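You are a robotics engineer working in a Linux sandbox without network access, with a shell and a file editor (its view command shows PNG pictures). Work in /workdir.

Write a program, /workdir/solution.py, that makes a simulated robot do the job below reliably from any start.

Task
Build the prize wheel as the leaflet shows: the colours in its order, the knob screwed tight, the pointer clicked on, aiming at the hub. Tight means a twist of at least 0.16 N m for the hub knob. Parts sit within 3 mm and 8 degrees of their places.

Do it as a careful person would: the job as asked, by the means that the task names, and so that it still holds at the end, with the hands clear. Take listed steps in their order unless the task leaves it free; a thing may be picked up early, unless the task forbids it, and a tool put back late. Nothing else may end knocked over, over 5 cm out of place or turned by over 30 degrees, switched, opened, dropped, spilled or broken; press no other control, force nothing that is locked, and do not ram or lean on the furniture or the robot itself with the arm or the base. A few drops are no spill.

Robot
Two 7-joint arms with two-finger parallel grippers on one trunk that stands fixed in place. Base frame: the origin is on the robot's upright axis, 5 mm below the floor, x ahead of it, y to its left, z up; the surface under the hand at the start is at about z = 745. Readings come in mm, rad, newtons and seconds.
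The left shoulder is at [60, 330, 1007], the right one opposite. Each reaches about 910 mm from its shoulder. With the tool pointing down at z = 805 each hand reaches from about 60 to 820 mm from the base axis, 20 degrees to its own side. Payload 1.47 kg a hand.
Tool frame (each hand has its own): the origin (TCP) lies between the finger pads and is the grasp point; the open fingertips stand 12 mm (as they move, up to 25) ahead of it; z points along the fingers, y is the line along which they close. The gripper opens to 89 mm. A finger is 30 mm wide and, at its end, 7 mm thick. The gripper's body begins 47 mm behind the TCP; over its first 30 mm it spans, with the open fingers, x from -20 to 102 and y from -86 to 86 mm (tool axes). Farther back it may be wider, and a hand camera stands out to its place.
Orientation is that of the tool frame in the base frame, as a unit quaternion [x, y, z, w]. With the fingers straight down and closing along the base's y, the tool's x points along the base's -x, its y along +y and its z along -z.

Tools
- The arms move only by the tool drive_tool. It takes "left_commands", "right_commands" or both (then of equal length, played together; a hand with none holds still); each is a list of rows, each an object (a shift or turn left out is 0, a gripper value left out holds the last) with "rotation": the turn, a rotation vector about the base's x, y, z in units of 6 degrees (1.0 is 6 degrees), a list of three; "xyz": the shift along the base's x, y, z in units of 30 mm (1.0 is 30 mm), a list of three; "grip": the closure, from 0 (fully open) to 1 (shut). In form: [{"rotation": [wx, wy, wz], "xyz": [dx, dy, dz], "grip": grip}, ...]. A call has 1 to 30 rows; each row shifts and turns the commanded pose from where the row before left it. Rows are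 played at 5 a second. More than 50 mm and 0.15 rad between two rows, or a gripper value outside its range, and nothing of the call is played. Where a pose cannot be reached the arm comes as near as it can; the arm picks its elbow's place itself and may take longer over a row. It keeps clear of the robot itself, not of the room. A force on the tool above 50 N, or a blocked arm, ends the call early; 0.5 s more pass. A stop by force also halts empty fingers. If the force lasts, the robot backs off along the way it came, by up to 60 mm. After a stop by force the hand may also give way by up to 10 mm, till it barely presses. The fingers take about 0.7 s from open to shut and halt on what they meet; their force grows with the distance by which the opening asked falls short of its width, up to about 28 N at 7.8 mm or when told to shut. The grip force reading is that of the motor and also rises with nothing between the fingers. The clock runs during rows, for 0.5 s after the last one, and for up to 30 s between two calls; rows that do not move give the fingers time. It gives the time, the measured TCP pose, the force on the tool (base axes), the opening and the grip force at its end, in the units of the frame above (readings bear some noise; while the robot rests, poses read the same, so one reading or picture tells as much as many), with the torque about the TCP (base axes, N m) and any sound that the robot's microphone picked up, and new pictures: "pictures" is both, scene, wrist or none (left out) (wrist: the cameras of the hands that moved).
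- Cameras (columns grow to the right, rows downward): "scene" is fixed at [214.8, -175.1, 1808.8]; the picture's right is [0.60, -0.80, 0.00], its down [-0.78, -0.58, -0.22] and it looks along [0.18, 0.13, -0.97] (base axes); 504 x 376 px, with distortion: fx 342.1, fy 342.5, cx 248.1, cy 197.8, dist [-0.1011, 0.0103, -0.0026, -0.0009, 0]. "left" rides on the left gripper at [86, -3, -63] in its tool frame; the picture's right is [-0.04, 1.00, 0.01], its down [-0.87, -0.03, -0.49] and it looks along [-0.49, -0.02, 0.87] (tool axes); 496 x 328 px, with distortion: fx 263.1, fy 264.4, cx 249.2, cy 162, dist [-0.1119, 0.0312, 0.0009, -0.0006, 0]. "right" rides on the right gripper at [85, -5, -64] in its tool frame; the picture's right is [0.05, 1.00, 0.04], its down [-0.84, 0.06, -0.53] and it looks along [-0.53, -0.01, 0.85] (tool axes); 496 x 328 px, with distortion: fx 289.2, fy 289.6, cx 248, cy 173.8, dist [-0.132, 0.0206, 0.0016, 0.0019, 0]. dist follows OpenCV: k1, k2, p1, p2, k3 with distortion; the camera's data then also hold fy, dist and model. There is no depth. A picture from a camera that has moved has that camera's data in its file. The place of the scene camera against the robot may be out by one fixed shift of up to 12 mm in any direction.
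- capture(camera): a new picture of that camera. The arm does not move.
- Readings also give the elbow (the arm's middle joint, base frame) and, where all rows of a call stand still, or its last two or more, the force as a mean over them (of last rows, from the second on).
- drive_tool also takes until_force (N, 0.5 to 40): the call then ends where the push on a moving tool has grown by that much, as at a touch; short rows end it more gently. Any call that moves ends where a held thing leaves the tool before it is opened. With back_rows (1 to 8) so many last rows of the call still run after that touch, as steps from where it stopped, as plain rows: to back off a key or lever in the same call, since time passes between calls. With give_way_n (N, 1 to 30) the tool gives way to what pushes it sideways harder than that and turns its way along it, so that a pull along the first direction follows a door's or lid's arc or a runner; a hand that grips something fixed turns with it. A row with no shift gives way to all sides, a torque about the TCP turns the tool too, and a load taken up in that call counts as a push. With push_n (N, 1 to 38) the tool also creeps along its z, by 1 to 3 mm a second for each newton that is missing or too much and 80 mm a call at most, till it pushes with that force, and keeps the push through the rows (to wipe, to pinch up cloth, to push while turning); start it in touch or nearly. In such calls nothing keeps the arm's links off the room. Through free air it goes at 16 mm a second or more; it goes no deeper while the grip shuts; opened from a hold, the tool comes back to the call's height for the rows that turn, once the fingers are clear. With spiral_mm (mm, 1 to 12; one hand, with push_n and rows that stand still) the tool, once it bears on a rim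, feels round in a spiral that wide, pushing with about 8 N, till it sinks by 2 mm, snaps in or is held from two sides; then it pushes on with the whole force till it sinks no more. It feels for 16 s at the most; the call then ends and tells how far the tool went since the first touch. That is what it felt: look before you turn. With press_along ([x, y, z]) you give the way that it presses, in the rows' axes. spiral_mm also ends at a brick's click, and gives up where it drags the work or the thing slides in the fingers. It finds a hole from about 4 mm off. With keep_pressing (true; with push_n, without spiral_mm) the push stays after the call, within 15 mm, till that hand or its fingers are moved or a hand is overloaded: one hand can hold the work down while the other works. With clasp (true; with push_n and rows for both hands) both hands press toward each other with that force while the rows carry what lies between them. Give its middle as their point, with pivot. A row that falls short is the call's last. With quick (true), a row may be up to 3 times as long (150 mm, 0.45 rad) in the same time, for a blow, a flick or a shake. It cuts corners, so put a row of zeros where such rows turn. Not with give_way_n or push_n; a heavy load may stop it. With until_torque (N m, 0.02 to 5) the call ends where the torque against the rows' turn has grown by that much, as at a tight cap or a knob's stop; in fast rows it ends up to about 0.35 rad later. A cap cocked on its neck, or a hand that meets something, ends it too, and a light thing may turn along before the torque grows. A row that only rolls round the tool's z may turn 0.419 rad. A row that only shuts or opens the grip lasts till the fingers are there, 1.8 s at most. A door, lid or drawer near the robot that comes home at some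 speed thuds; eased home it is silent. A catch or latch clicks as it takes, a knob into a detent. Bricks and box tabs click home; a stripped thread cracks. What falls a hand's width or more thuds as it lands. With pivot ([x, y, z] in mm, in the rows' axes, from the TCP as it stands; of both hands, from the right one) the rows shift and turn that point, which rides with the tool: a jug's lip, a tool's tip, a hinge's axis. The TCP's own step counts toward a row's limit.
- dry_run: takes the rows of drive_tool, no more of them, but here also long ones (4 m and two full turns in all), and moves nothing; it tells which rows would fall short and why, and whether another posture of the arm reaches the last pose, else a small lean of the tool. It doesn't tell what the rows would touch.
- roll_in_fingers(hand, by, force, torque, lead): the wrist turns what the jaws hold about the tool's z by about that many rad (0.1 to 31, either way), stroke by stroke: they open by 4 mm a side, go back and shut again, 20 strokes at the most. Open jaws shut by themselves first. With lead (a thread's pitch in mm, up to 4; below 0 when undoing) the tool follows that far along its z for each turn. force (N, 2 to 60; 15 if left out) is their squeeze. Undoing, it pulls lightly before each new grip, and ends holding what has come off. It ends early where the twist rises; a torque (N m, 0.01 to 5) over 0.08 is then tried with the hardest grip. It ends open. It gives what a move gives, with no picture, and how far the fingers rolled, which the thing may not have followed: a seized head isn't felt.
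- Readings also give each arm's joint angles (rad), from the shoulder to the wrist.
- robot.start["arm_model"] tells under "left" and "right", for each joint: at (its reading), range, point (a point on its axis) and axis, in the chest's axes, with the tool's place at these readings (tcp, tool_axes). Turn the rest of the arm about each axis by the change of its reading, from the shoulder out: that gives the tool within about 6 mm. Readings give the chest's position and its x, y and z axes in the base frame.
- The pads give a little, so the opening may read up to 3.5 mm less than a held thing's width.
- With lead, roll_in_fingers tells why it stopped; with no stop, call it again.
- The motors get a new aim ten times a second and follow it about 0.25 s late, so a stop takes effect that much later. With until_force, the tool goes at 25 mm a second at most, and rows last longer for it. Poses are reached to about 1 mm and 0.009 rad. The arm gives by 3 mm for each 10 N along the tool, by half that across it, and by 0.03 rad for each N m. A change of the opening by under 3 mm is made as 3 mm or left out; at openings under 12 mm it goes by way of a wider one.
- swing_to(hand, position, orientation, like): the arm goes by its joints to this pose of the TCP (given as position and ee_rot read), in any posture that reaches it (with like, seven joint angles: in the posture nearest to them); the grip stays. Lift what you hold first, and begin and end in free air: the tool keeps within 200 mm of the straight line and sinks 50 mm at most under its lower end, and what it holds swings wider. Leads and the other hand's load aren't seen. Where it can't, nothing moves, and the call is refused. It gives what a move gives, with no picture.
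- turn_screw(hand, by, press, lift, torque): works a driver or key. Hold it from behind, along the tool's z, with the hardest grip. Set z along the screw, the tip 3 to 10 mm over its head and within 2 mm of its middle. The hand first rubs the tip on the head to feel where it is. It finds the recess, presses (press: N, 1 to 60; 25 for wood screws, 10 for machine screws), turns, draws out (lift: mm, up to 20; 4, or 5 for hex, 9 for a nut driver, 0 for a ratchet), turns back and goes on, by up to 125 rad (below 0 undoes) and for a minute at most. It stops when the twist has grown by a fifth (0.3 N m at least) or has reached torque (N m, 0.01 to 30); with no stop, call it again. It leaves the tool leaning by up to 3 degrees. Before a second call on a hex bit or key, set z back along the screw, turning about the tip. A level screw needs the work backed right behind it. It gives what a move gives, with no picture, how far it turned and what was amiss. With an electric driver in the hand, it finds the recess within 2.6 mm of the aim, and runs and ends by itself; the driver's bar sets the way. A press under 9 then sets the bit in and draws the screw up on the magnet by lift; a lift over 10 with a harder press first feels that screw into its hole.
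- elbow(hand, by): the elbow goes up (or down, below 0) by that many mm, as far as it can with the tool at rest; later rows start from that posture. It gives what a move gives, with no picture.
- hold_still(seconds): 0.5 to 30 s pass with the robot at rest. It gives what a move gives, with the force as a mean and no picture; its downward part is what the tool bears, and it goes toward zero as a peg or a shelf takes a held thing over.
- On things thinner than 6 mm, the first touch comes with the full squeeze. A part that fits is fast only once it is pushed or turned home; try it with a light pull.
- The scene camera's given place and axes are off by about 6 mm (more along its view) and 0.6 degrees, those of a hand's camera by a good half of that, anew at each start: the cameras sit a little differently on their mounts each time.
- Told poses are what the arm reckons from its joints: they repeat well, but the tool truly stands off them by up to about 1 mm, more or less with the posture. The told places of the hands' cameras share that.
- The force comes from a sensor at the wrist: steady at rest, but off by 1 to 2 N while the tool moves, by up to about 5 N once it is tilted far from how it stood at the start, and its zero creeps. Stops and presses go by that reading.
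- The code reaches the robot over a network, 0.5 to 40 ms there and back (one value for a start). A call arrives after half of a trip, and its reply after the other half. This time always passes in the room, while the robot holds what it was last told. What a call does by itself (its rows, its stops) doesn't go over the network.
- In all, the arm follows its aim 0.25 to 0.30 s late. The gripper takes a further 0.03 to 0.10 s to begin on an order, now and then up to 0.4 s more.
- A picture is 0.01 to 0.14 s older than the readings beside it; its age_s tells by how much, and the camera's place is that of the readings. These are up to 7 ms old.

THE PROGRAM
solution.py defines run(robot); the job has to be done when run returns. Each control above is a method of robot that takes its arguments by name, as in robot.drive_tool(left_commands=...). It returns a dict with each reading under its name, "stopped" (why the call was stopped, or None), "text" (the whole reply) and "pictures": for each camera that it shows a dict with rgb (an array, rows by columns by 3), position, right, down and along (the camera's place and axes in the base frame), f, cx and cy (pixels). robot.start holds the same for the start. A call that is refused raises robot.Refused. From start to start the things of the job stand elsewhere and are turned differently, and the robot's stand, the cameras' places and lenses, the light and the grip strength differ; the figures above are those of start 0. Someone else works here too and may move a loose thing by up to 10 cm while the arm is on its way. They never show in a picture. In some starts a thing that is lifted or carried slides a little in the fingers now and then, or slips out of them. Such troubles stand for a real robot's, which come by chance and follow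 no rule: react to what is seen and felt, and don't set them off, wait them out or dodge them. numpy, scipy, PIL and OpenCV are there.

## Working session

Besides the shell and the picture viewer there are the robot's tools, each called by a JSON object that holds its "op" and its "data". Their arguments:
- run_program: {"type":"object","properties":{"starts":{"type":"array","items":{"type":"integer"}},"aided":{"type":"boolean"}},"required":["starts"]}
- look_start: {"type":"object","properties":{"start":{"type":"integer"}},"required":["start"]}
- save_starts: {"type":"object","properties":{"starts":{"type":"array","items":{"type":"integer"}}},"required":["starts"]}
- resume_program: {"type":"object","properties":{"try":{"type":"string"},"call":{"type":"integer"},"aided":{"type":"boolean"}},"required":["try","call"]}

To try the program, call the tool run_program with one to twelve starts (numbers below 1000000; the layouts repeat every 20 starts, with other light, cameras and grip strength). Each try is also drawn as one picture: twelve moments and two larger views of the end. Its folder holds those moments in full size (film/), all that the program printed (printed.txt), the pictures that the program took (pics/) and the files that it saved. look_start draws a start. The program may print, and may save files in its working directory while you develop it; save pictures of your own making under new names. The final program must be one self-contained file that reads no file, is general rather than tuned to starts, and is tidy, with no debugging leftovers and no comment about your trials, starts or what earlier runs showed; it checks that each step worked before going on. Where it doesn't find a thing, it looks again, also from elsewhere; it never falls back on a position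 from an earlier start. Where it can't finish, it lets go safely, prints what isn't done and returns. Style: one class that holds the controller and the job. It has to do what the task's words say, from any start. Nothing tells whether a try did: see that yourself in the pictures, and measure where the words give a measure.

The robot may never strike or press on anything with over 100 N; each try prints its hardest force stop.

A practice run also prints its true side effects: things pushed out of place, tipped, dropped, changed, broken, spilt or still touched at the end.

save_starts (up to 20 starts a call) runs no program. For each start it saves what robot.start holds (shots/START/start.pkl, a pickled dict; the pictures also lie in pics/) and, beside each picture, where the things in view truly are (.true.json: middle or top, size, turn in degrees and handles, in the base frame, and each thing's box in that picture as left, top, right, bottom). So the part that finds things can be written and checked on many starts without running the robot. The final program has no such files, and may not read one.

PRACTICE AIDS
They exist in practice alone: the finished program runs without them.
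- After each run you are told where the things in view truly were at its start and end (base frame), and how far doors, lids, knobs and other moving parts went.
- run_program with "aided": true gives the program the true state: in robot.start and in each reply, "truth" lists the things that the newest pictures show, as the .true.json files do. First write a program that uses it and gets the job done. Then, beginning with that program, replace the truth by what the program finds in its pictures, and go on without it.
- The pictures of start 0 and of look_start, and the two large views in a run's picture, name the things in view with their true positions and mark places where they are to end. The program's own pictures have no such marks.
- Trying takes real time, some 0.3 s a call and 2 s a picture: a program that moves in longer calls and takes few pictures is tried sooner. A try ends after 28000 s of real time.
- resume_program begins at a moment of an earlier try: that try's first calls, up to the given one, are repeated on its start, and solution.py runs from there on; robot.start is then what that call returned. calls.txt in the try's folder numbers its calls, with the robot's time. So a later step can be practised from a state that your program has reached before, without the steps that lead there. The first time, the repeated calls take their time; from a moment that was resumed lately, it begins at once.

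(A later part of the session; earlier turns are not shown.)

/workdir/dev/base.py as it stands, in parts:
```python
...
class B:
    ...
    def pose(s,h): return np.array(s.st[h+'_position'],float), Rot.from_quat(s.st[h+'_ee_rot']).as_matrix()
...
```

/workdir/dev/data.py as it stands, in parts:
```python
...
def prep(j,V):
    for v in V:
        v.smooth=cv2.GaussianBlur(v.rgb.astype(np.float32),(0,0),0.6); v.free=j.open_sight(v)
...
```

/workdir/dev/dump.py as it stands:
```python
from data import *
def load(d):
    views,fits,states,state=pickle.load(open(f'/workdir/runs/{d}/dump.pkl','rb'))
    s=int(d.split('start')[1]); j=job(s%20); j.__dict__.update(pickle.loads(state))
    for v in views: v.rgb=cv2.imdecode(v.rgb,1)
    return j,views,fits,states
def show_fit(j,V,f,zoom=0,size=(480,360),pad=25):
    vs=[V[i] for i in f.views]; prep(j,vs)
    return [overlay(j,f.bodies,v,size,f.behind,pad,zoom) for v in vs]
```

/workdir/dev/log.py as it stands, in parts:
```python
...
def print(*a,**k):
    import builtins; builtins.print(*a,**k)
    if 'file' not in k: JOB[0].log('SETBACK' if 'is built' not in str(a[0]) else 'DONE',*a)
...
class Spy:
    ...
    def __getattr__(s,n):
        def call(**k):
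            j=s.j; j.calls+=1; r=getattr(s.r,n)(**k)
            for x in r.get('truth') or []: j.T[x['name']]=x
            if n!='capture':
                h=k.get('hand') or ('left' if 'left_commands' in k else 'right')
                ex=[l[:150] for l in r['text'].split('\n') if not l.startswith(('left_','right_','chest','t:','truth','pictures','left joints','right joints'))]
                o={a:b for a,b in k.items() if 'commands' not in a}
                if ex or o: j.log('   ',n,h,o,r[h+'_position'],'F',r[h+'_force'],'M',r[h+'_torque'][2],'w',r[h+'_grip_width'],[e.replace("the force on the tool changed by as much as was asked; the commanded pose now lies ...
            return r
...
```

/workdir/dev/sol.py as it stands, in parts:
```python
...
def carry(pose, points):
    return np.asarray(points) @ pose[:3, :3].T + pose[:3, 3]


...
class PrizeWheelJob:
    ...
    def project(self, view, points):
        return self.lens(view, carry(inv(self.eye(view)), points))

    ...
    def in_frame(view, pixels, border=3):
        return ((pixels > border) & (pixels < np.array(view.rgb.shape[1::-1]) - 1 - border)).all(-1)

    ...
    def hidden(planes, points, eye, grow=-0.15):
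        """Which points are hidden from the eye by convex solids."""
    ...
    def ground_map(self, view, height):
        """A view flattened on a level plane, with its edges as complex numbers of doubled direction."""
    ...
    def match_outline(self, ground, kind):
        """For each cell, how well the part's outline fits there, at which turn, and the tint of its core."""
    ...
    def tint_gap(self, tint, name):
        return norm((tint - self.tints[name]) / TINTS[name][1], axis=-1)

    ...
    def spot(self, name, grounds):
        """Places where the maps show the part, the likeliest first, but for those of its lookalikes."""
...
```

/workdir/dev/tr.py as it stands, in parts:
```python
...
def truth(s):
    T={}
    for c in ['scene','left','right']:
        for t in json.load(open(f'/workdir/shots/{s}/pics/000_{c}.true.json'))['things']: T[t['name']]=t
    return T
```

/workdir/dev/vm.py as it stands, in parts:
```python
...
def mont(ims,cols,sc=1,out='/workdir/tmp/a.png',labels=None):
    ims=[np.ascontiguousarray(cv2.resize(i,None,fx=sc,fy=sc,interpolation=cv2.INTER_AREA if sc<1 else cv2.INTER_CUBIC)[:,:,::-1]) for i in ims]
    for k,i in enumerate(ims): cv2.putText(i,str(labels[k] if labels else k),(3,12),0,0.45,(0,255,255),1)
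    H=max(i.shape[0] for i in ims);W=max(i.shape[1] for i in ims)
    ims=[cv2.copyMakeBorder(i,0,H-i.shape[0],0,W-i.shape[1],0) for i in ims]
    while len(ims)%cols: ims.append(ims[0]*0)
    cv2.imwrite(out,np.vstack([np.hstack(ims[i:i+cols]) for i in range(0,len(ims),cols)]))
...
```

```bash
cd /workdir && head -40 runs/025_start65/log.txt | grep -v "elbow\|until_force" | cut -c1-200; ./py - <<'EOF'
from dump import *
j,V,F,S=load('025_start65')
last=None
for v in V[:80]:
    t=v.truth['bearing ring']['centre']
    if t!=last: print(v.id,v.call,t)
    last=t
print(pickle.loads(S['ring'])['leads']['ring'], j.leaflet.pose[:3,3])
mont([v.rgb for v in V[:4]+V[23:28]],3)
EOF
grep -B12 -A3 "above 50\|50 N\|overload" runs/025_start68/log.txt | cut -c1-260
```

```text
[3 5] unwind left [1.105, -0.482, -0.429, 2.101, -0.195, 1.485, -2.405] [-0.045, -0.459, -0.229, 2.313, -0.106, 1.278, -1.614]
[6 10] unwind right [1.566, -0.702, -0.862, 2.047, -0.513, 1.595, -2.32] [0.187, -0.492, -0.417, 2.309, -0.202, 1.293, -1.525]
[6 10] scan left 0
[14 17] scan right 0
[35 59] calib right True f0 0.84 size 1.014 [-0.4 -0.1 -0.  -0.3  0. ] [-3.   1.   2.9]
[49 84] calib left True f1 0.86 size 1.013 [ 0.8 -0.3 -0.2 -0.4  0. ] [ 1.8  3.5 -6.3]
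[55 94] == install ring
[67 120] loose ring f2 0.60 tilt 24 [-210.9  144.6    7.7    0.    24.2]
[70 128] loose ring f3 0.54 tilt 25 [-211.   143.4    8.5    0.    25.1]
[76 140] loose ring f4 0.41 tilt 100 [-416.   184.5   20.6   -0.    99.7]
[79 148] loose ring f5 0.30 tilt 0 [-420.3  178.5   -0.2    0.     0. ]
[84 157] loose ring f6 0.46 tilt 81 [-359.4   -1.2   28.3   -0.    80.9]
[87 164] loose ring f7 0.47 tilt 85 [-358.6   -2.9   28.4    0.    85.3]
[87 164] scan left 0
[104 193] loose ring f8 0.61 tilt 26 [-210.7  144.3    8.3    0.    25.5]
[107 201] loose ring f9 0.54 tilt 22 [-210.8  144.     7.8    0.    22.4]
[113 212] loose ring f10 0.38 tilt 96 [-417.5  185.7   22.    -0.    95.7]
[116 220] loose ring f11 0.29 tilt 0 [-420.2  177.9    0.2   -0.     0. ]
[121 229] loose ring f12 0.10 tilt 90 [-413.5 -188.9    9.6   -0.    90. ]
0 1 [705.0, 223.0, 750.0]
26 61 [774.0, 194.0, 750.0]
[array([704.27, 222.31, 760.97]), array([564.58, 336.81, 760.97]), array([349.19, 374.19, 760.97])] [671.61 -46.85 743.97]
[78 143] FIND WHEEL left
[81 146] seat ring f3 d [ 4.1 -1.4 -0.1 -0.   0.   0.5] | stand 0.86 n323 [0.4 0.4 0.3 0.6 0. ]
[81 146] seat ring f4 d [ 0.2 -0.1 -0.  -0.   0.  -0. ] | stand 0.86 n323 [0.5 0.4 0.3 0.6 0. ]
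[83 149]     drive_tool left {'until_force': 8} [687.2, 17.4, 881.8] F [0.0, -0.2, -0.1] M 0.0 w 88.4 []
[86 153]     drive_tool left {'until_force': 8} [782.3, 84.7, 833.5] F [0.0, -0.1, -0.3] M 0.01 w 88.8 []
[87 156] loose ring f5 0.87 tilt 0 [ 0.2  0.5 -0.3 -0.   0. ]
[87 156] take ring lean 24 yaw 164 w 35.0
[89 159]     drive_tool left {'until_force': 8} [819.4, 82.9, 797.9] F [0.0, -0.3, -0.4] M 0.02 w 48.8 []
[91 166]     drive_tool left {'until_force': 4} [819.8, 83.5, 776.0] F [0.0, -0.3, 0.1] M 0.01 w 48.4 []
[93 168]     drive_tool left {'until_force': 8} [819.5, 82.7, 787.4] F [-0.2, -0.2, -1.5] M 0.02 w 34.1 []
[95 173] held ring f6 d [ 0.7  0.  -0.3  0.   0.1  0.3] | ring 0.75 n77 [ 0.1 -0.4 -0.2 -0.   0.4] | stand 0.94 n218 [0.2 0.2 0.2 0.4 0. ]
[98 175] held ring f7 d [ 0.1  0.2 -0.3  0.   0.2  1. ] | ring 0.76 n77 [-0.2  0.   0.2  0.   0.3] | stand 0.93 n236 [ 0.  -0.   0.   0.4  0. ]
[100 176]     drive_tool left {'until_force': 5} [449.3, -149.9, 806.1] F [0.1, -0.4, -0.5] M 0.01 w 34.1 ['stops so far: 1, the hardest at 50 N', 'stopped in row 18 (left hand): the force on the tool passed its limit at 50 N (the readings are from after the s
[100 181] lowered ring 1.4
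[101 181]     drive_tool left {} [449.1, -149.7, 805.4] F [-0.1, -0.2, -0.5] M 0.02 w 46.4 ['stops so far: 1, the hardest at 50 N']
[102 182]     drive_tool left {} [448.9, -150.3, 834.6] F [0.4, -0.4, -0.5] M 0.02 w 46.4 ['stops so far: 1, the hardest at 50 N']
[103 183]     drive_tool left {} [441.3, -151.1, 898.5] F [0.3, -0.3, -0.6] M 0.01 w 88.8 ['stops so far: 1, the hardest at 50 N']
[105 185]     drive_tool left {} [448.5, -148.9, 898.3] F [0.1, -0.1, -0.3] M 0.0 w 88.8 ['stops so far: 1, the hardest at 50 N']
[106 188] seat ring f8 d [ 0.2  1.4  0.2 -0.8  2.  -0.7] | ring 0.83 n101 [0.4 0.4 0.2 0.  2.2] | stand 0.85 n852 [ 0.   1.  -0.1  0.5  0. ]
[106 188] seat ring f9 d [ 0.2  0.4  0.3 -0.8  2.  -0.6] | ring 0.84 n101 [ 0.4  0.4  0.2 -0.   2.2] | stand 0.86 n852 [ 0.   1.  -0.1  0.5  0. ]
[106 188] == install disc
[107 188]     drive_tool left {} [539.1, 158.0, 916.1] F [0.0, -0.3, -0.4] M 0.01 w 88.8 ['stops so far: 1, the hardest at 50 N']
[109 190]     drive_tool left {} [522.9, 131.3, 890.4] F [0.1, -0.1, -0.3] M 0.0 w 88.8 ['stops so far: 1, the hardest at 50 N']
[110 193]     drive_tool left {'until_force': 8} [522.6, 132.1, 877.1] F [-0.1, -0.3, -0.4] M 0.0 w 88.8 ['stops so far: 1, the hardest at 50 N']
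[111 194] loose disc f10 0.92 tilt 0 [ 0.6  0.3 -0.7 -0.4  0. ]
[111 194] take disc lean 0 yaw 173 w 33.2
[112 194]     drive_tool left {} [522.5, 132.0, 876.2] F [-0.2, -0.1, -0.4] M 0.01 w 47.2 ['stops so far: 1, the hardest at 50 N']
[113 198]     drive_tool left {'until_force': 8} [524.0, 139.5, 825.7] F [0.1, -0.2, -0.4] M 0.01 w 47.2 ['stops so far: 1, the hardest at 50 N']
[114 201]     drive_tool left {} [524.1, 139.4, 823.5] F [0.0, -0.1, -0.6] M 0.0 w 47.2 ['stops so far: 1, the hardest at 50 N']
[115 202]     drive_tool left {} [524.1, 139.3, 823.7] F [0.1, 0.0, -0.5] M 0.0 w 47.2 ['stops so far: 1, the hardest at 50 N']
[116 203]     drive_tool left {'until_force': 4} [523.5, 139.5, 795.8] F [0.2, 0.0, -0.4] M 0.01 w 47.2 ['stops so far: 1, the hardest at 50 N']
[117 205]     drive_tool left {} [523.4, 139.3, 795.8] F [0.1, -0.3, -0.4] M 0.05 w 32.4 ['stops so far: 1, the hardest at 50 N']
[118 206]     drive_tool left {'until_force': 8} [523.1, 139.8, 808.2] F [0.0, -0.1, -2.6] M 0.0 w 32.4 ['stops so far: 1, the hardest at 50 N']
[119 207]     drive_tool left {} [465.4, -112.8, 893.4] F [0.0, -0.2, -2.5] M 0.0 w 32.4 ['stops so far: 1, the hardest at 50 N']
[120 210]     drive_tool left {} [457.3, -151.0, 894.6] F [0.3, -0.4, -0.4] M 0.01 w 38.0 ['stops so far: 1, the hardest at 50 N']
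[121 211]     drive_tool left {} [456.6, -150.5, 894.7] F [-0.2, -0.2, -0.4] M 0.0 w 0.0 ['stops so far: 1, the hardest at 50 N']
[121 212] SET DOWN DROP disc 19 21 [456.6, -150.5, 894.7]
[121 212] SETBACK dropped disc
[122 212]     drive_tool right {} [389.8, -439.6, 1028.6] F [-0.1, 0.2, -0.3] M 0.0 w 88.8 ['stops so far: 1, the hardest at 50 N']
[123 213]     drive_tool right {'until_force': 15} [390.0, -439.3, 1098.4] F [-0.3, 0.4, -0.2] M 0.0 w 88.8 ['stops so far: 1, the hardest at 50 N']
[124 216]     drive_tool left {} [456.6, -150.5, 894.7] F [0.0, -0.2, -0.4] M 0.01 w 12.0 ['stops so far: 1, the hardest at 50 N']
[125 217]     drive_tool left {'until_force': 15} [457.0, -150.6, 965.3] F [-0.1, -0.2, -0.5] M 0.0 w 12.0 ['stops so far: 1, the hardest at 50 N']
[125 221] FIND WHEEL left
[126 221]     drive_tool right {} [389.8, -440.0, 1028.1] F [-0.1, 0.4, -0.2] M 0.0 w 88.8 ['stops so far: 1, the hardest at 50 N']
[127 222]     drive_tool left {} [518.4, -155.5, 987.8] F [0.0, 0.0, -0.6] M 0.0 w 88.8 ['stops so far: 1, the hardest at 50 N']
[128 223] seat disc f11 d [-0.7  0.9  0.1  0.   0.   1.8] | stand 0.33 n263 [-86.   19.8  -0.   -5.2   0. ]
[129 223]     drive_tool left {} [477.2, -93.6, 988.2] F [-0.1, -0.1, -0.3] M 0.0 w 88.8 ['stops so far: 1, the hardest at 50 N']
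[130 227] seat disc f12 d [-1.2  2.7 -0.1 -0.  -0.   0.1] | stand 0.33 n584 [-37.9 -70.9  -0.2  30.5   0. ]
[131 227]     drive_tool left {} [394.9, -10.4, 936.1] F [-0.3, -0.6, -0.9] M 0.04 w 88.8 ['stops so far: 1, the hardest at 50 N']
[132 230] seat disc f13 d [-1.5 -0.6  0.  -0.  -0.  -0.1] | stand 0.25 n985 [-51.5  14.3  -0.1 -18.4   0. ]
[133 230]     drive_tool left {} [443.2, -81.5, 1039.0] F [-0.1, 0.0, -0.3] M 0.0 w 88.8 ['stops so far: 1, the hardest at 50 N']
[135 232]     drive_tool left {} [500.1, -130.3, 1039.4] F [0.0, 0.0, -0.6] M 0.01 w 88.8 ['stops so far: 1, the hardest at 50 N']
[136 235] take disc lean 0 yaw 259 w 33.2
[137 235]     drive_tool left {} [471.6, -90.4, 914.1] F [0.0, -0.2, -0.5] M 0.0 w 47.6 ['stops so far: 1, the hardest at 50 N']
[138 247]     drive_tool left {'until_force': 8} [470.6, -90.6, 870.6] F [0.0, 0.0, -0.4] M 0.02 w 47.6 ['stops so far: 1, the hardest at 50 N']
[139 249]     drive_tool left {} [470.7, -90.3, 868.4] F [0.1, 0.0, -0.5] M 0.01 w 47.6 ['stops so far: 1, the hardest at 50 N']
[140 250]     drive_tool left {'until_force': 4} [470.2, -90.1, 842.1] F [-0.1, -0.2, -0.2] M 0.02 w 47.6 ['stops so far: 1, the hardest at 50 N']
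[141 252]     drive_tool left {} [470.3, -89.7, 842.0] F [-0.8, 2.0, -0.5] M -0.07 w 32.4 ['stops so far: 1, the hardest at 50 N']
[142 253]     drive_tool left {'until_force': 8} [470.3, -90.3, 853.6] F [0.1, -0.1, -2.6] M 0.0 w 32.4 ['stops so far: 1, the hardest at 50 N']
[143 254]     drive_tool left {} [457.5, -150.6, 944.9] F [-0.2, 0.1, -2.7] M 0.0 w 32.4 ['stops so far: 1, the hardest at 50 N']
[144 257]     drive_tool left {'until_force': 8} [457.5, -150.9, 899.0] F [0.0, 0.0, -2.6] M 0.0 w 32.4 ['stops so far: 1, the hardest at 50 N']
[145 259] held disc f14 d [-1.  -0.2  0.6  0.2 -0.3  0.4] | disc 0.87 n320 [ 0.1  1.  -0.4  0.1  0.4] | stand 0.00 n0 [ 0.   1.  -0.1  0.5  0. ]
[146 259]     drive_tool left {} [457.2, -149.9, 882.0] F [-0.1, 0.1, -2.5] M 0.01 w 32.4 ['stops so far: 1, the hardest at 50 N']
[147 261] held disc f15 d [-0.   0.3  0.2 -0.  -0.   0. ] | disc 0.88 n323 [ 0.2  0.1 -0.6  0.1  0.2] | stand 0.68 n16 [ 0.5  0.4 -0.2  0.8  0. ]
[148 261]     drive_tool left {'until_force': 5} [457.5, -150.1, 829.1] F [-0.4, 0.1, 1.6] M 0.01 w 32.4 ['stops so far: 1, the hardest at 50 N']
[148 265] lowered disc -0.3
[149 265]     drive_tool left {} [457.3, -149.8, 829.2] F [0.0, 0.0, -0.4] M 0.0 w 43.9 ['stops so far: 1, the hardest at 50 N']
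[150 266]     drive_tool left {} [457.2, -149.5, 858.5] F [-0.1, 0.0, -0.5] M 0.01 w 43.9 ['stops so far: 1, the hardest at 50 N']
[151 267]     drive_tool left {} [449.0, -146.3, 904.6] F [-0.4, 0.1, -0.4] M 0.01 w 88.8 ['stops so far: 1, the hardest at 50 N']
[153 269]     drive_tool left {} [441.8, -149.7, 904.1] F [0.1, 0.0, -0.4] M 0.01 w 88.8 ['stops so far: 1, the hardest at 50 N']
[154 272] seat disc f16 d [ 0.6  0.3 -0.2 -0.1  0.1 -0.3] | disc 0.91 n858 [ 0.6  0.3 -0.4  0.2  0.2] | stand 0.76 n211 [ 0.3  0.7 -0.1  0.4  0. ]
[154 272] seat disc f17 d [ 0.3  0.6 -0.2 -0.1  0.1 -0.3] | disc 0.91 n858 [ 0.6  0.3 -0.4  0.2  0.2] | stand 0.76 n211 [ 0.3  0.7 -0.1  0.4  0. ]
[154 272] == install knob
[155 272]     drive_tool left {} [728.3, 124.8, 890.6] F [-0.3, -0.1, -0.3] M 0.01 w 88.8 ['stops so far: 1, the hardest at 50 N']
[156 274]     drive_tool left {'until_force': 8} [727.7, 125.4, 880.4] F [-0.1, 0.0, -0.5] M 0.01 w 88.8 ['stops so far: 1, the hardest at 50 N']
[158 276]     drive_tool left {} [717.8, 116.4, 890.5] F [-0.1, 0.1, -0.5] M 0.0 w 88.8 ['stops so far: 1, the hardest at 50 N']
[159 279]     drive_tool left {'until_force': 8} [717.4, 116.8, 840.6] F [-0.1, 0.0, -0.4] M 0.0 w 88.8 ['stops so far: 1, the hardest at 50 N']
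[160 281] loose knob f18 0.93 tilt 0 [-0.1 -0.  -0.2  0.   0. ]
[160 281] take knob lean 0 yaw 240 w 31.1
[161 281]     drive_tool left {} [717.4, 116.9, 840.9] F [-0.1, -0.1, -0.3] M 0.0 w 45.2 ['stops so far: 1, the hardest at 50 N']
[162 284]     drive_tool left {'until_force': 8} [726.6, 131.6, 809.1] F [0.1, -0.2, -0.5] M 0.01 w 45.2 ['stops so far: 1, the hardest at 50 N']
[163 287]     drive_tool left {} [727.3, 131.8, 806.8] F [-0.1, -0.1, -0.4] M 0.0 w 45.2 ['stops so far: 1, the hardest at 50 N']
[164 288]     drive_tool left {'until_force': 4} [726.8, 132.1, 787.9] F [-0.2, -0.2, -0.3] M 0.0 w 45.2 ['stops so far: 1, the hardest at 50 N']
[165 289]     drive_tool left {} [726.7, 132.1, 787.8] F [-0.3, -0.1, -0.3] M 0.0 w 30.8 ['stops so far: 1, the hardest at 50 N']
[166 290]     drive_tool left {'until_force': 8} [726.7, 132.0, 799.8] F [-0.3, 0.0, -0.7] M 0.0 w 30.8 ['stops so far: 1, the hardest at 50 N']
[167 291]     drive_tool left {} [619.2, 19.2, 896.0] F [-0.1, 0.0, -0.7] M 0.0 w 30.8 ['stops so far: 1, the hardest at 50 N']
[168 294]     drive_tool left {} [578.6, -23.7, 897.2] F [-0.2, 0.0, -0.3] M 0.0 w 36.8 ['heard: thud', 'stops so far: 1, the hardest at 50 N']
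[169 295]     drive_tool left {} [578.5, -23.8, 897.2] F [-0.2, 0.0, -0.3] M 0.0 w 0.0 ['stops so far: 1, the hardest at 50 N']
[169 296] SET DOWN DROP knob 14 26 [578.5, -23.8, 897.2]
[169 296] SETBACK dropped knob
[170 296]     drive_tool right {} [389.6, -440.2, 1028.4] F [0.3, 0.0, -0.1] M 0.01 w 88.8 ['stops so far: 1, the hardest at 50 N']
[171 297]     drive_tool right {'until_force': 15} [389.9, -440.1, 1098.3] F [-0.1, -0.1, -0.1] M 0.0 w 88.8 ['stops so far: 1, the hardest at 50 N']
[172 300]     drive_tool left {} [578.5, -23.8, 897.3] F [-0.3, -0.1, -0.3] M 0.01 w 12.0 ['stops so far: 1, the hardest at 50 N']
[173 302]     drive_tool left {'until_force': 15} [578.9, -23.5, 967.7] F [-0.2, 0.0, -0.5] M 0.01 w 12.0 ['stops so far: 1, the hardest at 50 N']
[173 305] FIND WHEEL left
[174 305]     drive_tool right {} [389.6, -440.3, 1028.8] F [0.2, 0.2, -0.1] M -0.01 w 88.8 ['stops so far: 1, the hardest at 50 N']
[175 306]     drive_tool left {} [492.9, -101.1, 1019.3] F [-0.1, 0.0, -0.3] M 0.0 w 88.4 ['stops so far: 1, the hardest at 50 N']
[176 308] seat knob f19 d [ 1.1  0.3 -0.1 -0.   0.   0.6] | stand 0.75 n73 [0.9 2.5 0.4 1.4 0. ] | disc 0.92 n436 [ 0.7  1.3 -0.2  0.2  0.2]
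[176 308] seat knob f20 d [ 0.6  0.6 -0.  -0.   0.   0.4] | stand 0.75 n73 [1.1 2.5 0.4 1.4 0. ] | disc 0.93 n436 [ 0.8  1.4 -0.   0.2  0.2]
[177 308]     drive_tool left {} [585.6, -23.3, 890.3] F [-0.1, -0.1, -0.3] M -0.01 w 88.8 ['stops so far: 1, the hardest at 50 N']
[178 310]     drive_tool left {'until_force': 8} [585.4, -23.2, 883.2] F [-0.1, 0.0, -0.4] M 0.01 w 88.8 ['stops so far: 1, the hardest at 50 N']
[180 311]     drive_tool left {} [571.0, -7.9, 890.6] F [0.0, -0.2, -0.5] M 0.0 w 88.4 ['stops so far: 1, the hardest at 50 N']
[181 314]     drive_tool left {'until_force': 8} [570.7, -7.9, 844.0] F [-0.1, 0.1, -0.5] M 0.01 w 88.4 ['stops so far: 1, the hardest at 50 N']
[182 317] loose knob f21 0.93 tilt 0 [-0.6  0.5 -0.7 -0.   0. ]
[182 317] take knob lean 0 yaw 157 w 31.1
[183 317]     drive_tool left {} [571.6, -7.8, 844.2] F [0.1, 0.0, -0.4] M 0.01 w 44.9 ['stops so far: 1, the hardest at 50 N']
[184 320]     drive_tool left {'until_force': 8} [588.0, -14.0, 809.0] F [-0.1, 0.1, -0.4] M 0.0 w 44.9 ['stops so far: 1, the hardest at 50 N']
[185 322]     drive_tool left {} [588.2, -13.8, 806.9] F [-0.1, 0.0, -0.3] M 0.0 w 44.9 ['stops so far: 1, the hardest at 50 N']
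[186 323]     drive_tool left {'until_force': 4} [588.5, -13.6, 787.7] F [-0.3, 0.1, -0.5] M 0.01 w 44.9 ['stops so far: 1, the hardest at 50 N']
[187 324]     drive_tool left {} [588.8, -13.9, 788.0] F [0.1, -0.1, 1.2] M 0.0 w 30.8 ['stops so far: 1, the hardest at 50 N']
[188 325]     drive_tool left {'until_force': 8} [588.0, -13.5, 799.7] F [0.0, 0.1, -0.8] M 0.0 w 30.8 ['stops so far: 1, the hardest at 50 N']
[189 327]     drive_tool left {} [458.9, -149.0, 904.1] F [-0.4, 0.0, -0.9] M 0.0 w 30.8 ['stops so far: 1, the hardest at 50 N']
[190 330] held knob f22 d [-0.  -0.  -0.1 -0.  -0.1 -0.1] | knob 0.83 n22 [-0.4 -0.5 -0.5  0.  -0.9] | stand 0.74 n115 [0.6 1.7 0.2 1.1 0. ] | disc 0.93 n377 [ 0.4  0.4 -0.2  0.2  0.2]
[191 330]     drive_tool left {} [458.0, -149.4, 872.0] F [-0.3, 0.0, -0.6] M 0.0 w 30.8 ['stops so far: 1, the hardest at 50 N']
< truncated lines 137-213 >
...the hardest at 50 N']
[271 586]     drive_tool left {'until_force': 8} [463.7, -88.9, 880.1] F [-0.2, -0.1, -0.4] M 0.01 w 88.8 ['stops so far: 1, the hardest at 50 N']
[272 588] loose pointer f33 0.56 tilt 0 [-23.9  -4.3  17.3  21.6 -89. ]
[273 588]     drive_tool left {} [420.6, -89.1, 890.3] F [-0.3, -0.1, -0.5] M 0.01 w 88.8 ['stops so far: 1, the hardest at 50 N']
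[274 595]     drive_tool left {'until_force': 8} [420.3, -88.8, 879.4] F [-0.4, -0.1, -0.5] M 0.01 w 88.8 ['stops so far: 1, the hardest at 50 N']
[275 596] loose pointer f34 0.48 tilt 90 [-12.    2.1   9.  169.    1. ]
[275 596] scan left 1
[276 596]     drive_tool left {} [437.1, 384.1, 1042.4] F [-0.1, -0.1, -0.5] M 0.01 w 88.8 ['stops so far: 1, the hardest at 50 N']
[278 603]     drive_tool left {} [637.4, 424.1, 1041.4] F [-0.2, 0.3, -0.3] M 0.03 w 88.8 ['stops so far: 1, the hardest at 50 N']
[280 605]     drive_tool left {} [636.7, 163.2, 1041.5] F [-0.4, -0.4, -0.6] M 0.03 w 88.8 ['stops so far: 1, the hardest at 50 N']
[282 607]     drive_tool left {} [437.1, 104.6, 1040.9] F [0.0, -0.5, -0.4] M 0.03 w 88.8 ['stops so far: 1, the hardest at 50 N']
[284 608]     drive_tool left {} [421.5, -121.7, 891.5] F [-0.4, -0.1, -0.4] M 0.01 w 88.8 ['stops so far: 1, the hardest at 50 N']
[285 614]     drive_tool left {'until_force': 8} [420.3, -121.8, 881.3] F [-0.6, -0.2, -0.4] M 0.01 w 88.8 ['stops so far: 1, the hardest at 50 N']
[287 615]     drive_tool left {} [415.5, -67.1, 890.6] F [-0.3, -0.2, -0.5] M 0.02 w 88.8 ['stops so far: 1, the hardest at 50 N']
[288 619]     drive_tool left {'until_force': 8} [415.4, -66.9, 840.2] F [-0.4, -0.1, -0.3] M 0.01 w 88.8 ['stops so far: 1, the hardest at 50 N']
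[290 621]     drive_tool left {} [467.6, -126.3, 889.4] F [-0.3, -0.1, -0.4] M 0.01 w 88.8 ['stops so far: 1, the hardest at 50 N']
[291 623]     drive_tool left {'until_force': 8} [467.4, -126.4, 880.7] F [-0.2, 0.0, -0.5] M 0.01 w 88.8 ['stops so far: 1, the hardest at 50 N']
[293 624]     drive_tool left {} [379.7, -81.4, 890.9] F [-0.2, -0.1, -0.5] M 0.02 w 88.8 ['stops so far: 1, the hardest at 50 N']
[294 627]     drive_tool left {'until_force': 8} [379.5, -81.8, 839.7] F [-0.3, -0.1, -0.3] M 0.02 w 88.8 ['stops so far: 1, the hardest at 50 N']
[296 630]     drive_tool left {} [464.2, -155.3, 919.4] F [-0.5, -0.1, -0.4] M 0.01 w 88.8 ['stops so far: 1, the hardest at 50 N']
[298 632]     drive_tool left {} [440.7, -116.7, 891.1] F [-0.3, 0.0, -0.4] M 0.01 w 88.8 ['stops so far: 1, the hardest at 50 N']
[299 634]     drive_tool left {'until_force': 8} [440.3, -116.8, 879.9] F [-0.4, -0.1, -0.4] M 0.01 w 88.8 ['stops so far: 1, the hardest at 50 N']
[300 635] loose pointer f35 0.62 tilt 90 [-0.1  0.6 -0.3 -4.6  1. ]
[301 635]     drive_tool left {} [429.2, -98.2, 891.0] F [-0.4, -0.1, -0.5] M 0.03 w 88.8 ['stops so far: 1, the hardest at 50 N']
[302 641]     drive_tool left {'until_force': 8} [429.6, -98.6, 881.6] F [-0.3, -0.1, -0.3] M 0.03 w 88.8 ['stops so far: 1, the hardest at 50 N']
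[303 642] loose pointer f36 0.64 tilt 90 [-0.3  0.5 -0.8 -4.3  1. ]
[303 642] take pointer lean 8 yaw 171 w 18.5
[304 642]     drive_tool left {} [455.1, -101.4, 889.9] F [-0.4, 0.2, -0.3] M 0.01 w 32.8 ['stops so far: 1, the hardest at 50 N']
[305 650]     drive_tool left {'until_force': 8} [454.6, -102.0, 849.4] F [-0.4, 0.1, -0.2] M 0.02 w 32.8 ['stops so far: 1, the hardest at 50 N']
[306 653]     drive_tool left {} [454.6, -102.2, 847.4] F [-0.3, 0.1, -0.3] M 0.01 w 32.8 ['stops so far: 1, the hardest at 50 N']
[307 654]     drive_tool left {} [455.2, -101.1, 847.4] F [-0.3, 0.0, -0.3] M 0.02 w 32.8 ['stops so far: 1, the hardest at 50 N']
[308 654]     drive_tool left {'until_force': 4} [455.1, -101.5, 824.1] F [-0.5, 0.3, 0.6] M 0.01 w 32.8 ['stops so far: 1, the hardest at 50 N', 'stopped in row 7 (left hand): FORCE th']
[309 657]     drive_tool left {} [455.1, -101.5, 824.2] F [-0.3, 0.1, 0.0] M 0.01 w 32.8 ['stops so far: 1, the hardest at 50 N']
[310 658]     drive_tool left {} [455.1, -101.4, 824.5] F [-0.6, 0.4, 0.4] M 0.01 w 18.9 ['stops so far: 1, the hardest at 50 N']
[311 659]     drive_tool left {'until_force': 8} [455.1, -101.6, 836.2] F [-0.2, 0.1, -0.5] M 0.01 w 18.9 ['stops so far: 1, the hardest at 50 N']
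[312 660]     drive_tool left {} [436.0, 10.6, 981.5] F [0.0, -0.3, -0.4] M 0.03 w 18.9 ['stops so far: 1, the hardest at 50 N']
[313 663] held pointer f37 d [-0.1 -0.1 -0.  -0.   0.2  0.1] | pointer 0.81 n50 [-0.1 -0.5 -0.1 -0.1  0.8] | stand 0.78 n62 [0.9 0.2 0.4 1.1 0. ] | disc 0.88 n415 [ 0.9  0.2  0.5 -0.1  0.2]
[314 663]     drive_tool right {} [439.5, -43.7, 999.1] F [-0.2, 0.5, 1.1] M 0.0 w 54.0 ['stops so far: 1, the hardest at 50 N']
[315 669]     drive_tool right {'until_force': 5} [439.8, -21.3, 976.6] F [-0.1, 0.6, 0.8] M 0.02 w 54.0 ['stops so far: 1, the hardest at 50 N']
[316 672]     drive_tool right {} [440.6, -22.1, 976.6] F [0.2, 0.3, 1.0] M 0.06 w 40.8 ['stops so far: 1, the hardest at 50 N']
[317 673]     drive_tool left {} [436.0, 10.2, 981.4] F [-0.3, -0.2, -0.3] M 0.06 w 29.2 ['stops so far: 1, the hardest at 50 N']
[318 674]     drive_tool left {} [421.2, 73.2, 1043.8] F [-0.6, -0.1, -0.2] M 0.08 w 29.2 ['stops so far: 1, the hardest at 50 N']
[318 676] SET DOWN right [481.4 -17.6 758.7]
[319 676]     drive_tool left {} [389.3, 440.3, 1027.9] F [-0.3, -0.1, -0.3] M 0.02 w 29.2 ['stops so far: 1, the hardest at 50 N']
[320 680]     drive_tool right {} [493.1, -20.8, 889.2] F [0.0, 0.3, -0.2] M 0.0 w 40.0 ['stops so far: 1, the hardest at 50 N']
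[321 682]     drive_tool right {'until_force': 8} [492.2, -20.9, 801.4] F [0.2, 0.2, 0.3] M -0.01 w 40.0 ['stops so far: 1, the hardest at 50 N']
[322 686]     drive_tool right {'until_force': 4} [491.9, -21.3, 787.1] F [0.1, 0.0, 0.8] M -0.01 w 40.0 ['stops so far: 1, the hardest at 50 N', 'stopped in row 7 (right hand): FORCE t']
[323 688]     drive_tool right {} [491.9, -21.3, 787.1] F [0.3, 0.3, 0.3] M -0.01 w 52.0 ['stops so far: 1, the hardest at 50 N']
[324 689]     drive_tool right {} [492.1, -21.2, 817.9] F [0.5, 0.4, -0.2] M -0.01 w 52.0 ['stops so far: 1, the hardest at 50 N']
[325 690]     drive_tool right {} [389.4, -438.9, 1028.7] F [0.3, 0.2, -0.1] M 0.0 w 52.0 ['stops so far: 1, the hardest at 50 N']
[326 696]     drive_tool left {} [477.6, -22.4, 890.7] F [-0.4, 0.2, -0.2] M 0.01 w 88.8 ['stops so far: 1, the hardest at 50 N']
[327 699]     drive_tool left {'until_force': 8} [476.9, -23.6, 882.4] F [-0.5, 0.3, -0.2] M 0.02 w 88.8 ['stops so far: 1, the hardest at 50 N']
[329 701]     drive_tool left {} [464.7, -20.1, 890.2] F [-0.7, 0.1, -0.3] M 0.02 w 88.8 ['stops so far: 1, the hardest at 50 N']
[330 704]     drive_tool left {'until_force': 8} [465.5, -20.0, 843.1] F [-0.4, 0.1, -0.1] M 0.02 w 88.8 ['stops so far: 1, the hardest at 50 N']
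[331 707] loose pointer f38 0.87 tilt 0 [-0.2  0.6  0.2 -0.6  0. ]
[331 707] take pointer lean 0 yaw 189 w 18.5
[332 707]     drive_tool left {} [482.2, -19.8, 890.5] F [-0.7, 0.3, -0.2] M 0.02 w 32.8 ['stops so far: 1, the hardest at 50 N']
[333 712]     drive_tool left {'until_force': 8} [482.2, -19.1, 812.0] F [-0.6, 0.1, 0.0] M 0.01 w 32.8 ['stops so far: 1, the hardest at 50 N']
[334 716]     drive_tool left {} [482.2, -19.3, 810.0] F [-0.5, 0.0, -0.1] M 0.01 w 32.8 ['stops so far: 1, the hardest at 50 N']
[335 717]     drive_tool left {'until_force': 4} [482.2, -19.5, 785.9] F [-0.6, 0.1, -0.2] M 0.01 w 32.8 ['stops so far: 1, the hardest at 50 N']
[336 719]     drive_tool left {} [482.2, -19.5, 786.0] F [-0.6, 0.1, -0.3] M 0.02 w 18.9 ['stops so far: 1, the hardest at 50 N']
[337 720]     drive_tool left {'until_force': 8} [482.1, -19.8, 798.6] F [-0.5, 0.1, -0.4] M 0.01 w 18.9 ['stops so far: 1, the hardest at 50 N']
[338 721]     drive_tool left {} [353.5, -97.7, 889.1] F [-0.5, 0.1, -0.4] M 0.02 w 18.9 ['stops so far: 1, the hardest at 50 N']
[339 724]     drive_tool left {'until_force': 8} [353.8, -97.7, 883.9] F [-0.5, 0.0, -0.3] M 0.02 w 18.9 ['stops so far: 1, the hardest at 50 N']
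[340 725] held pointer f39 d [-1.1 -0.1 -0.1 -0.  -0.2 -0. ] | pointer 0.83 n66 [-0.6 -0.  -0.8  0.   0.4] | stand 0.85 n85 [0.9 0.1 0.5 0.6 0. ] | disc 0.92 n154 [ 0.5  0.2 -0.1 -0.   0.2]
[341 725]     drive_tool left {} [354.6, -97.1, 853.5] F [-0.5, -0.1, -0.3] M 0.02 w 18.9 ['stops so far: 1, the hardest at 50 N']
[342 726]     drive_tool left {} [354.7, -97.2, 853.7] F [-0.6, 0.0, -0.4] M 0.01 w 18.9 ['stops so far: 1, the hardest at 50 N']
[343 727] held pointer f40 d [ 0.2  0.1 -0.1  0.  -0.3  0.1] | pointer 0.81 n68 [-0.4  0.2  0.1  0.3 -0.7] | stand 0.80 n60 [ 1.  -0.1  0.4  0.7  0. ] | disc 0.89 n153 [ 0.3  0.1 -0.4 -0.   0.2]
[344 727]     drive_tool left {} [354.3, -97.7, 852.7] F [-0.5, 0.0, -0.2] M 0.01 w 18.9 ['stops so far: 1, the hardest at 50 N']
[345 728]     drive_tool left {'until_force': 5} [354.8, -97.6, 845.3] F [-0.7, 0.2, 0.2] M 0.02 w 18.9 ['stops so far: 1, the hardest at 50 N', 'stopped in row 4 (left hand): FORCE th']
[345 730] lowered pointer 11.1
[346 730]     drive_tool left {'push_n': 6, 'spiral_mm': 3, 'press_along': [-0.0, -0.0, -1.0]} [354.0, -97.2, 835.2] F [-0.7, 0.2, 0.9] M 0.02 w 18.9 ['the left tool went since the first touch: [-0.8, 0.4, -9.7]', 'stops so far: 1, the hardest at 50 N', 'stopp
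[347 734]     drive_tool left {'until_force': 5} [354.1, -97.6, 835.1] F [-1.6, 0.9, 4.2] M 0.01 w 18.9 ['stops so far: 1, the hardest at 50 N']
[347 735] lowered pointer 0.9
[348 735]     drive_tool left {} [354.1, -97.5, 835.1] F [-0.5, -0.1, -0.1] M 0.02 w 30.8 ['stops so far: 1, the hardest at 50 N']
[349 736]     drive_tool left {} [353.8, -97.3, 864.2] F [-0.4, -0.1, -0.2] M 0.01 w 30.8 ['stops so far: 1, the hardest at 50 N']
[350 738]     drive_tool left {} [389.1, -122.2, 912.8] F [-0.6, 0.2, -0.2] M 0.01 w 88.8 ['stops so far: 1, the hardest at 50 N']
[352 739]     drive_tool left {} [396.8, -121.8, 913.6] F [-0.5, 0.1, -0.3] M 0.02 w 88.8 ['stops so far: 1, the hardest at 50 N']
[353 742] seat pointer f41 d [-0.1  0.6  1.2 -0.2  0.8  8.7] | pointer 0.64 n126 [ -1.   -1.8  -0.2 -14.7   0.9] | stand 0.72 n75 [0.2 0.  0.4 0.6 0. ] | disc 0.91 n661 [ 0.6  0.4 -0.5  0.   0.2]
[353 742] seat pointer f42 d [ 0.8  0.5  1.2  0.4  0.  -0.7] | pointer 0.59 n124 [ -2.3  -3.   -0.2 -23.8   0.4] | stand 0.70 n67 [0.4 0.4 0.4 0.7 0. ] | disc 0.91 n661 [ 0.6  0.4 -0.5  0.   0.2]
[353 742] seat pointer f43 d [ 0.1  0.1  0.6 -0.8  1.2 -2.2] | pointer 0.64 n120 [ 1.3  4.2 -0.9 20.5  1.5] | stand 0.71 n61 [0.4 0.  0.5 0.8 0. ] | disc 0.91 n662 [ 0.6  0.4 -0.5  0.   0.2]
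[353 742] seat pointer f44 d [ 0.5  0.5  0.8 -0.3  0.3 -1. ] | pointer 0.62 n120 [ 1.4  4.5 -0.5 21.9  0.4] | stand 0.71 n63 [0.5 0.1 0.5 0.8 0. ] | disc 0.91 n661 [ 0.6  0.4 -0.5  0.   0.2]
[353 742] seat pointer f45 d [ 0.7  0.9  1.1  1.5 -0.6 -0.9] | pointer 0.81 n134 [ 0.3  0.3 -0.3 -1.   1.6] | stand 0.72 n76 [0.5 0.3 0.4 0.8 0. ] | disc 0.91 n660 [ 0.6  0.4 -0.5  0.   0.2]
[353 742] seat pointer f46 d [ 0.6  0.6  1.1  1.4 -0.5 -0.9] | pointer 0.81 n134 [ 0.3  0.3 -0.3 -1.1  1.4] | stand 0.72 n76 [0.5 0.3 0.4 0.8 0. ] | disc 0.91 n660 [ 0.6  0.4 -0.5  0.   0.2]
[354 742]     drive_tool left {} [353.7, -98.1, 889.9] F [-0.4, 0.1, -0.4] M 0.02 w 0.0 ['stops so far: 1, the hardest at 50 N']
[355 745]     drive_tool left {'until_force': 8} [352.6, -97.5, 856.5] F [-0.5, 0.0, -0.2] M 0.01 w 0.0 ['stops so far: 1, the hardest at 50 N']
[356 747]     drive_tool left {} [352.5, -97.7, 856.5] F [-0.7, 0.1, -0.2] M 0.01 w 0.0 ['stops so far: 1, the hardest at 50 N']
[357 748]     drive_tool left {} [354.0, -97.5, 856.5] F [-0.5, 0.0, -0.2] M 0.01 w 0.0 ['stops so far: 1, the hardest at 50 N']
[358 749]     drive_tool left {} [352.7, -97.7, 856.5] F [-0.4, 0.2, -0.2] M 0.01 w 0.0 ['stops so far: 1, the hardest at 50 N']
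[359 750]     drive_tool left {} [352.7, -97.7, 856.4] F [-0.4, 0.2, -0.1] M 0.01 w 0.0 ['stops so far: 1, the hardest at 50 N']
[360 751]     drive_tool left {} [353.7, -97.2, 857.0] F [-0.5, 0.0, -0.2] M 0.01 w 0.0 ['stops so far: 1, the hardest at 50 N']
[361 752]     drive_tool left {} [353.6, -97.3, 853.6] F [-0.5, 0.1, -0.4] M 0.01 w 0.0 ['stops so far: 1, the hardest at 50 N']
[361 753] press [353.6, -97.3, 853.6] [-0.5, 0.1, -0.4]
[362 753]     drive_tool left {} [353.5, -97.4, 851.3] F [-0.6, 0.0, -0.3] M 0.01 w 0.0 ['stops so far: 1, the hardest at 50 N']
[362 753] press [353.5, -97.4, 851.3] [-0.6, 0.0, -0.3]
[363 753]     drive_tool left {} [353.7, -97.9, 850.6] F [-1.8, 1.0, 5.1] M 0.02 w 0.0 ['stops so far: 1, the hardest at 50 N']
[363 754] press [353.7, -97.9, 850.6] [-1.8, 1.0, 5.1]
[364 754]     drive_tool left {} [353.7, -98.0, 850.5] F [-2.2, 2.3, 9.4] M 0.02 w 0.0 ['stops so far: 1, the hardest at 50 N']
[364 755] press [353.7, -98.0, 850.5] [-2.2, 2.3, 9.4]
[365 755]     drive_tool left {} [353.8, -98.0, 850.3] F [-4.9, 3.5, 15.6] M 0.02 w 0.0 ['stops so far: 1, the hardest at 50 N']
[365 756] press [353.8, -98.0, 850.3] [-4.9, 3.5, 15.6]
[366 756]     drive_tool left {} [353.4, -98.0, 849.4] F [-5.1, 5.0, 19.7] M 0.02 w 0.0 ['heard: snap', 'stops so far: 1, the hardest at 50 N']
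[366 756] press [353.4, -98.0, 849.4] [-5.1, 5.0, 19.7]
[367 756]     drive_tool left {} [353.7, -98.1, 879.6] F [-0.4, 0.1, -0.3] M 0.01 w 0.0 ['stops so far: 1, the hardest at 50 N']
[368 758]     drive_tool left {} [387.7, -121.2, 913.7] F [-0.5, 0.0, -0.4] M 0.01 w 88.8 ['stops so far: 1, the hardest at 50 N']
[370 759]     drive_tool left {} [395.9, -121.7, 913.5] F [-0.4, 0.1, -0.3] M 0.01 w 88.8 ['stops so far: 1, the hardest at 50 N']
[371 762] seat pointer f47 d [-0.3  0.1 -0.4 -0.9  1.2  8.3] | pointer 0.62 n125 [ -1.8  -1.9  -0.8 -14.9   1.5] | stand 0.72 n76 [-0.  -0.2  0.6  0.7  0. ] | disc 0.90 n652 [ 0.4  0.3 -0.5  0.   0.2]
[371 762] seat pointer f48 d [ 0.8  0.7 -0.   0.4 -1.6 -0.9] | pointer 0.56 n123 [ -2.9  -3.2  -0.1 -23.9   1.6] | stand 0.74 n67 [-0.1 -0.1  0.6  0.7  0. ] | disc 0.90 n654 [ 0.4  0.3 -0.6  0.   0.2]
[371 762] seat pointer f49 d [ 0.   0.4 -0.7 -0.9  0.8 -2.9] | pointer 0.65 n120 [ 0.7  4.  -1.1 20.   1.2] | stand 0.74 n57 [-0.2 -0.2  0.6  0.8  0. ] | disc 0.90 n653 [ 0.4  0.3 -0.6  0.   0.2]
[371 762] seat pointer f50 d [ 0.3  0.6 -0.3  0.4 -1.4 -0.4] | pointer 0.63 n119 [ 0.9  4.4 -0.4 22.5  1.5] | stand 0.75 n60 [-0.2 -0.2  0.6  0.8  0. ] | disc 0.90 n654 [ 0.4  0.3 -0.6  0.   0.2]
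[371 762] seat pointer f51 d [ 0.7  0.8 -0.3  0.2 -0.2 -0.4] | pointer 0.77 n134 [-0.1  0.3 -0.5 -0.3  0.3] | stand 0.73 n74 [ 0.1 -0.1  0.5  0.7  0. ] | disc 0.90 n654 [ 0.4  0.3 -0.6  0.   0.2]
[371 762] seat pointer f52 d [ 0.5  0.6 -0.2  0.2 -0.3 -0.3] | pointer 0.77 n134 [-0.1  0.3 -0.4 -0.3  0.4] | stand 0.71 n73 [0.2 0.1 0.5 0.8 0. ] | disc 0.90 n655 [ 0.4  0.3 -0.6  0.   0.2]
[371 762] DONE the wheel is built: purple, red, yellow, orange, green, blue
[372 762]     drive_tool left {} [388.5, 440.9, 1028.9] F [-0.4, 0.2, -0.2] M 0.01 w 88.4 ['stops so far: 1, the hardest at 50 N']
[372 766] rss 226 cpu 89
```

```bash
cd /workdir
sed -i "s/'left joints','right joints'))/'left joints','right joints','stops so far'))/" dev/log.py
```

```text
(no output)
```

View /workdir/tmp/a.png

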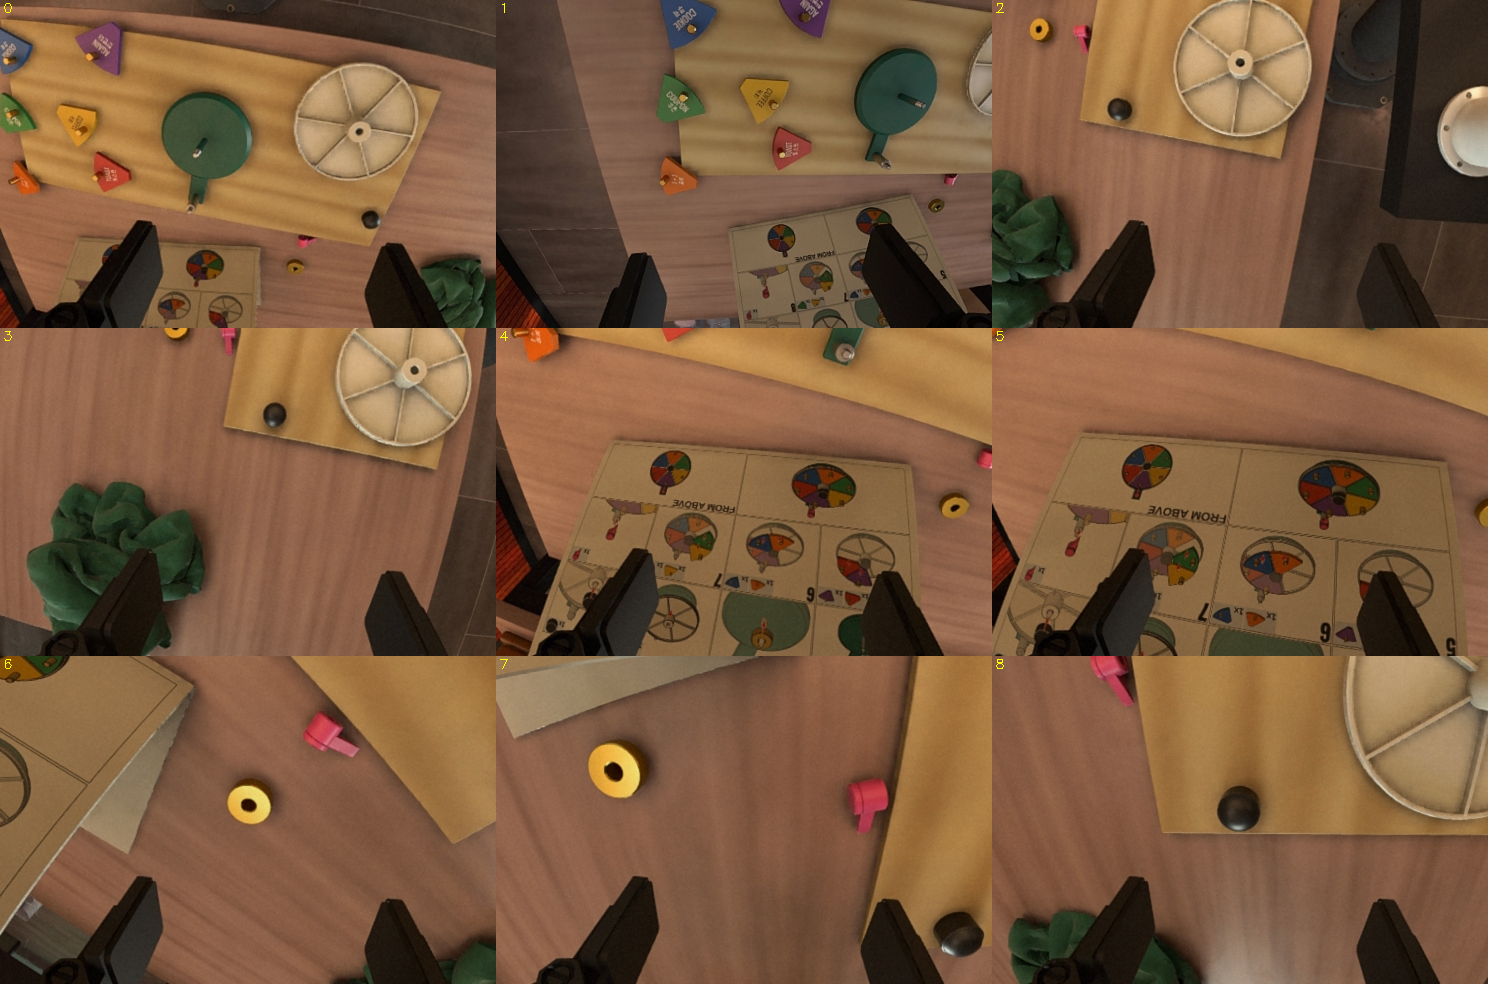

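```bash
cd /workdir && grep -n "scan left" runs/025_start65/log.txt | head -4; ./py - <<'EOF'
from dump import *
j,V,F,S=load('025_start65')
p=np.array([774,194,750.]); print(carry(inv(j.leaflet.pose),p))
ims=[]
for v in V[26:75]:
    if v.told[2,3]<1000 and v.id!=26: continue
    prep(j,[v]); px=j.project(v,p)
    if not j.in_frame(v,px): print(v.id,'out'); continue
    g=j.ground_map(v,j.board+7); e=g.eye; q=p+(e-p)*(j.board+7-p[2])/(e-p)[2]
    o,_,t=j.match_outline(g,'ring'); c=np.unravel_index(np.argmax(o*(norm(g.at-q,axis=2)<12)),o.shape)
    print(v.id,px.round(),j.hidden(j.leaflet.planes,q[None],e),'%.2f'%o[c],t[c].round(2),'%.1f'%j.tint_gap(t[c],'ring'),[(s.at[:2].round().tolist(),round(float(s.score),2)) for s in j.spot('ring',[g])[:3]])
    ims.append(cv2.circle(v.rgb.copy(),tuple(px.astype(int)),25,(0,255,255)))
mont(ims[:6],3)
EOF
```

```text
5:[6 10] scan left 0
27:[87 164] scan left 0
43:[124 237] scan left 1
59:[161 312] scan left 2
[113.39 235.88   6.03]
26 [123. 113.] [False] 0.95 [0.28 0.92 0.42] 1.1 [([770.0, 193.0], 0.91)]
36 [13. 13.] [False] 0.94 [0.39 1.04 0.17] 1.6 [([769.0, 197.0], 0.88), ([565.0, 339.0], 0.45), ([352.0, 378.0], 0.39)]
37 out
38 [125. 165.] [False] 0.96 [0.12 0.66 0.36] 1.4 [([772.0, 193.0], 0.91), ([565.0, 338.0], 0.37), ([352.0, 229.0], 0.26)]
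39 [ 13. 192.] [False] 0.86 [ 0.36  0.9  -0.22] 1.2 [([769.0, 192.0], 0.82), ([351.0, 230.0], 0.27), ([543.0, 3.0], 0.26)]
50 out
51 out
52 [162. 113.] [False] 0.96 [0.17 0.74 0.37] 1.1 [([774.0, 193.0], 0.93), ([565.0, 335.0], 0.35), ([412.0, -49.0], 0.25)]
53 [40. 63.] [False] 0.88 [0.32 0.9  0.04] 0.8 [([771.0, 193.0], 0.87), ([412.0, -137.0], 0.33), ([351.0, 228.0], 0.32)]
64 [ 34. 138.] [False] 0.95 [0.35 1.09 0.34] 1.7 [([769.0, 197.0], 0.88), ([567.0, 337.0], 0.45), ([352.0, 374.0], 0.39)]
65 [124.  37.] [False] 0.96 [0.3  1.04 0.42] 1.5 [([772.0, 198.0], 0.9), ([565.0, 338.0], 0.54)]
66 [217. 196.] [False] 0.97 [0.11 0.66 0.39] 1.5 [([772.0, 194.0], 0.91)]
67 [128. 293.] [False] 0.00 [0.4  0.34 0.01] 2.1 [([360.0, 221.0], 0.27), ([564.0, 336.0], 0.27), ([552.0, 27.0], 0.26)]
```

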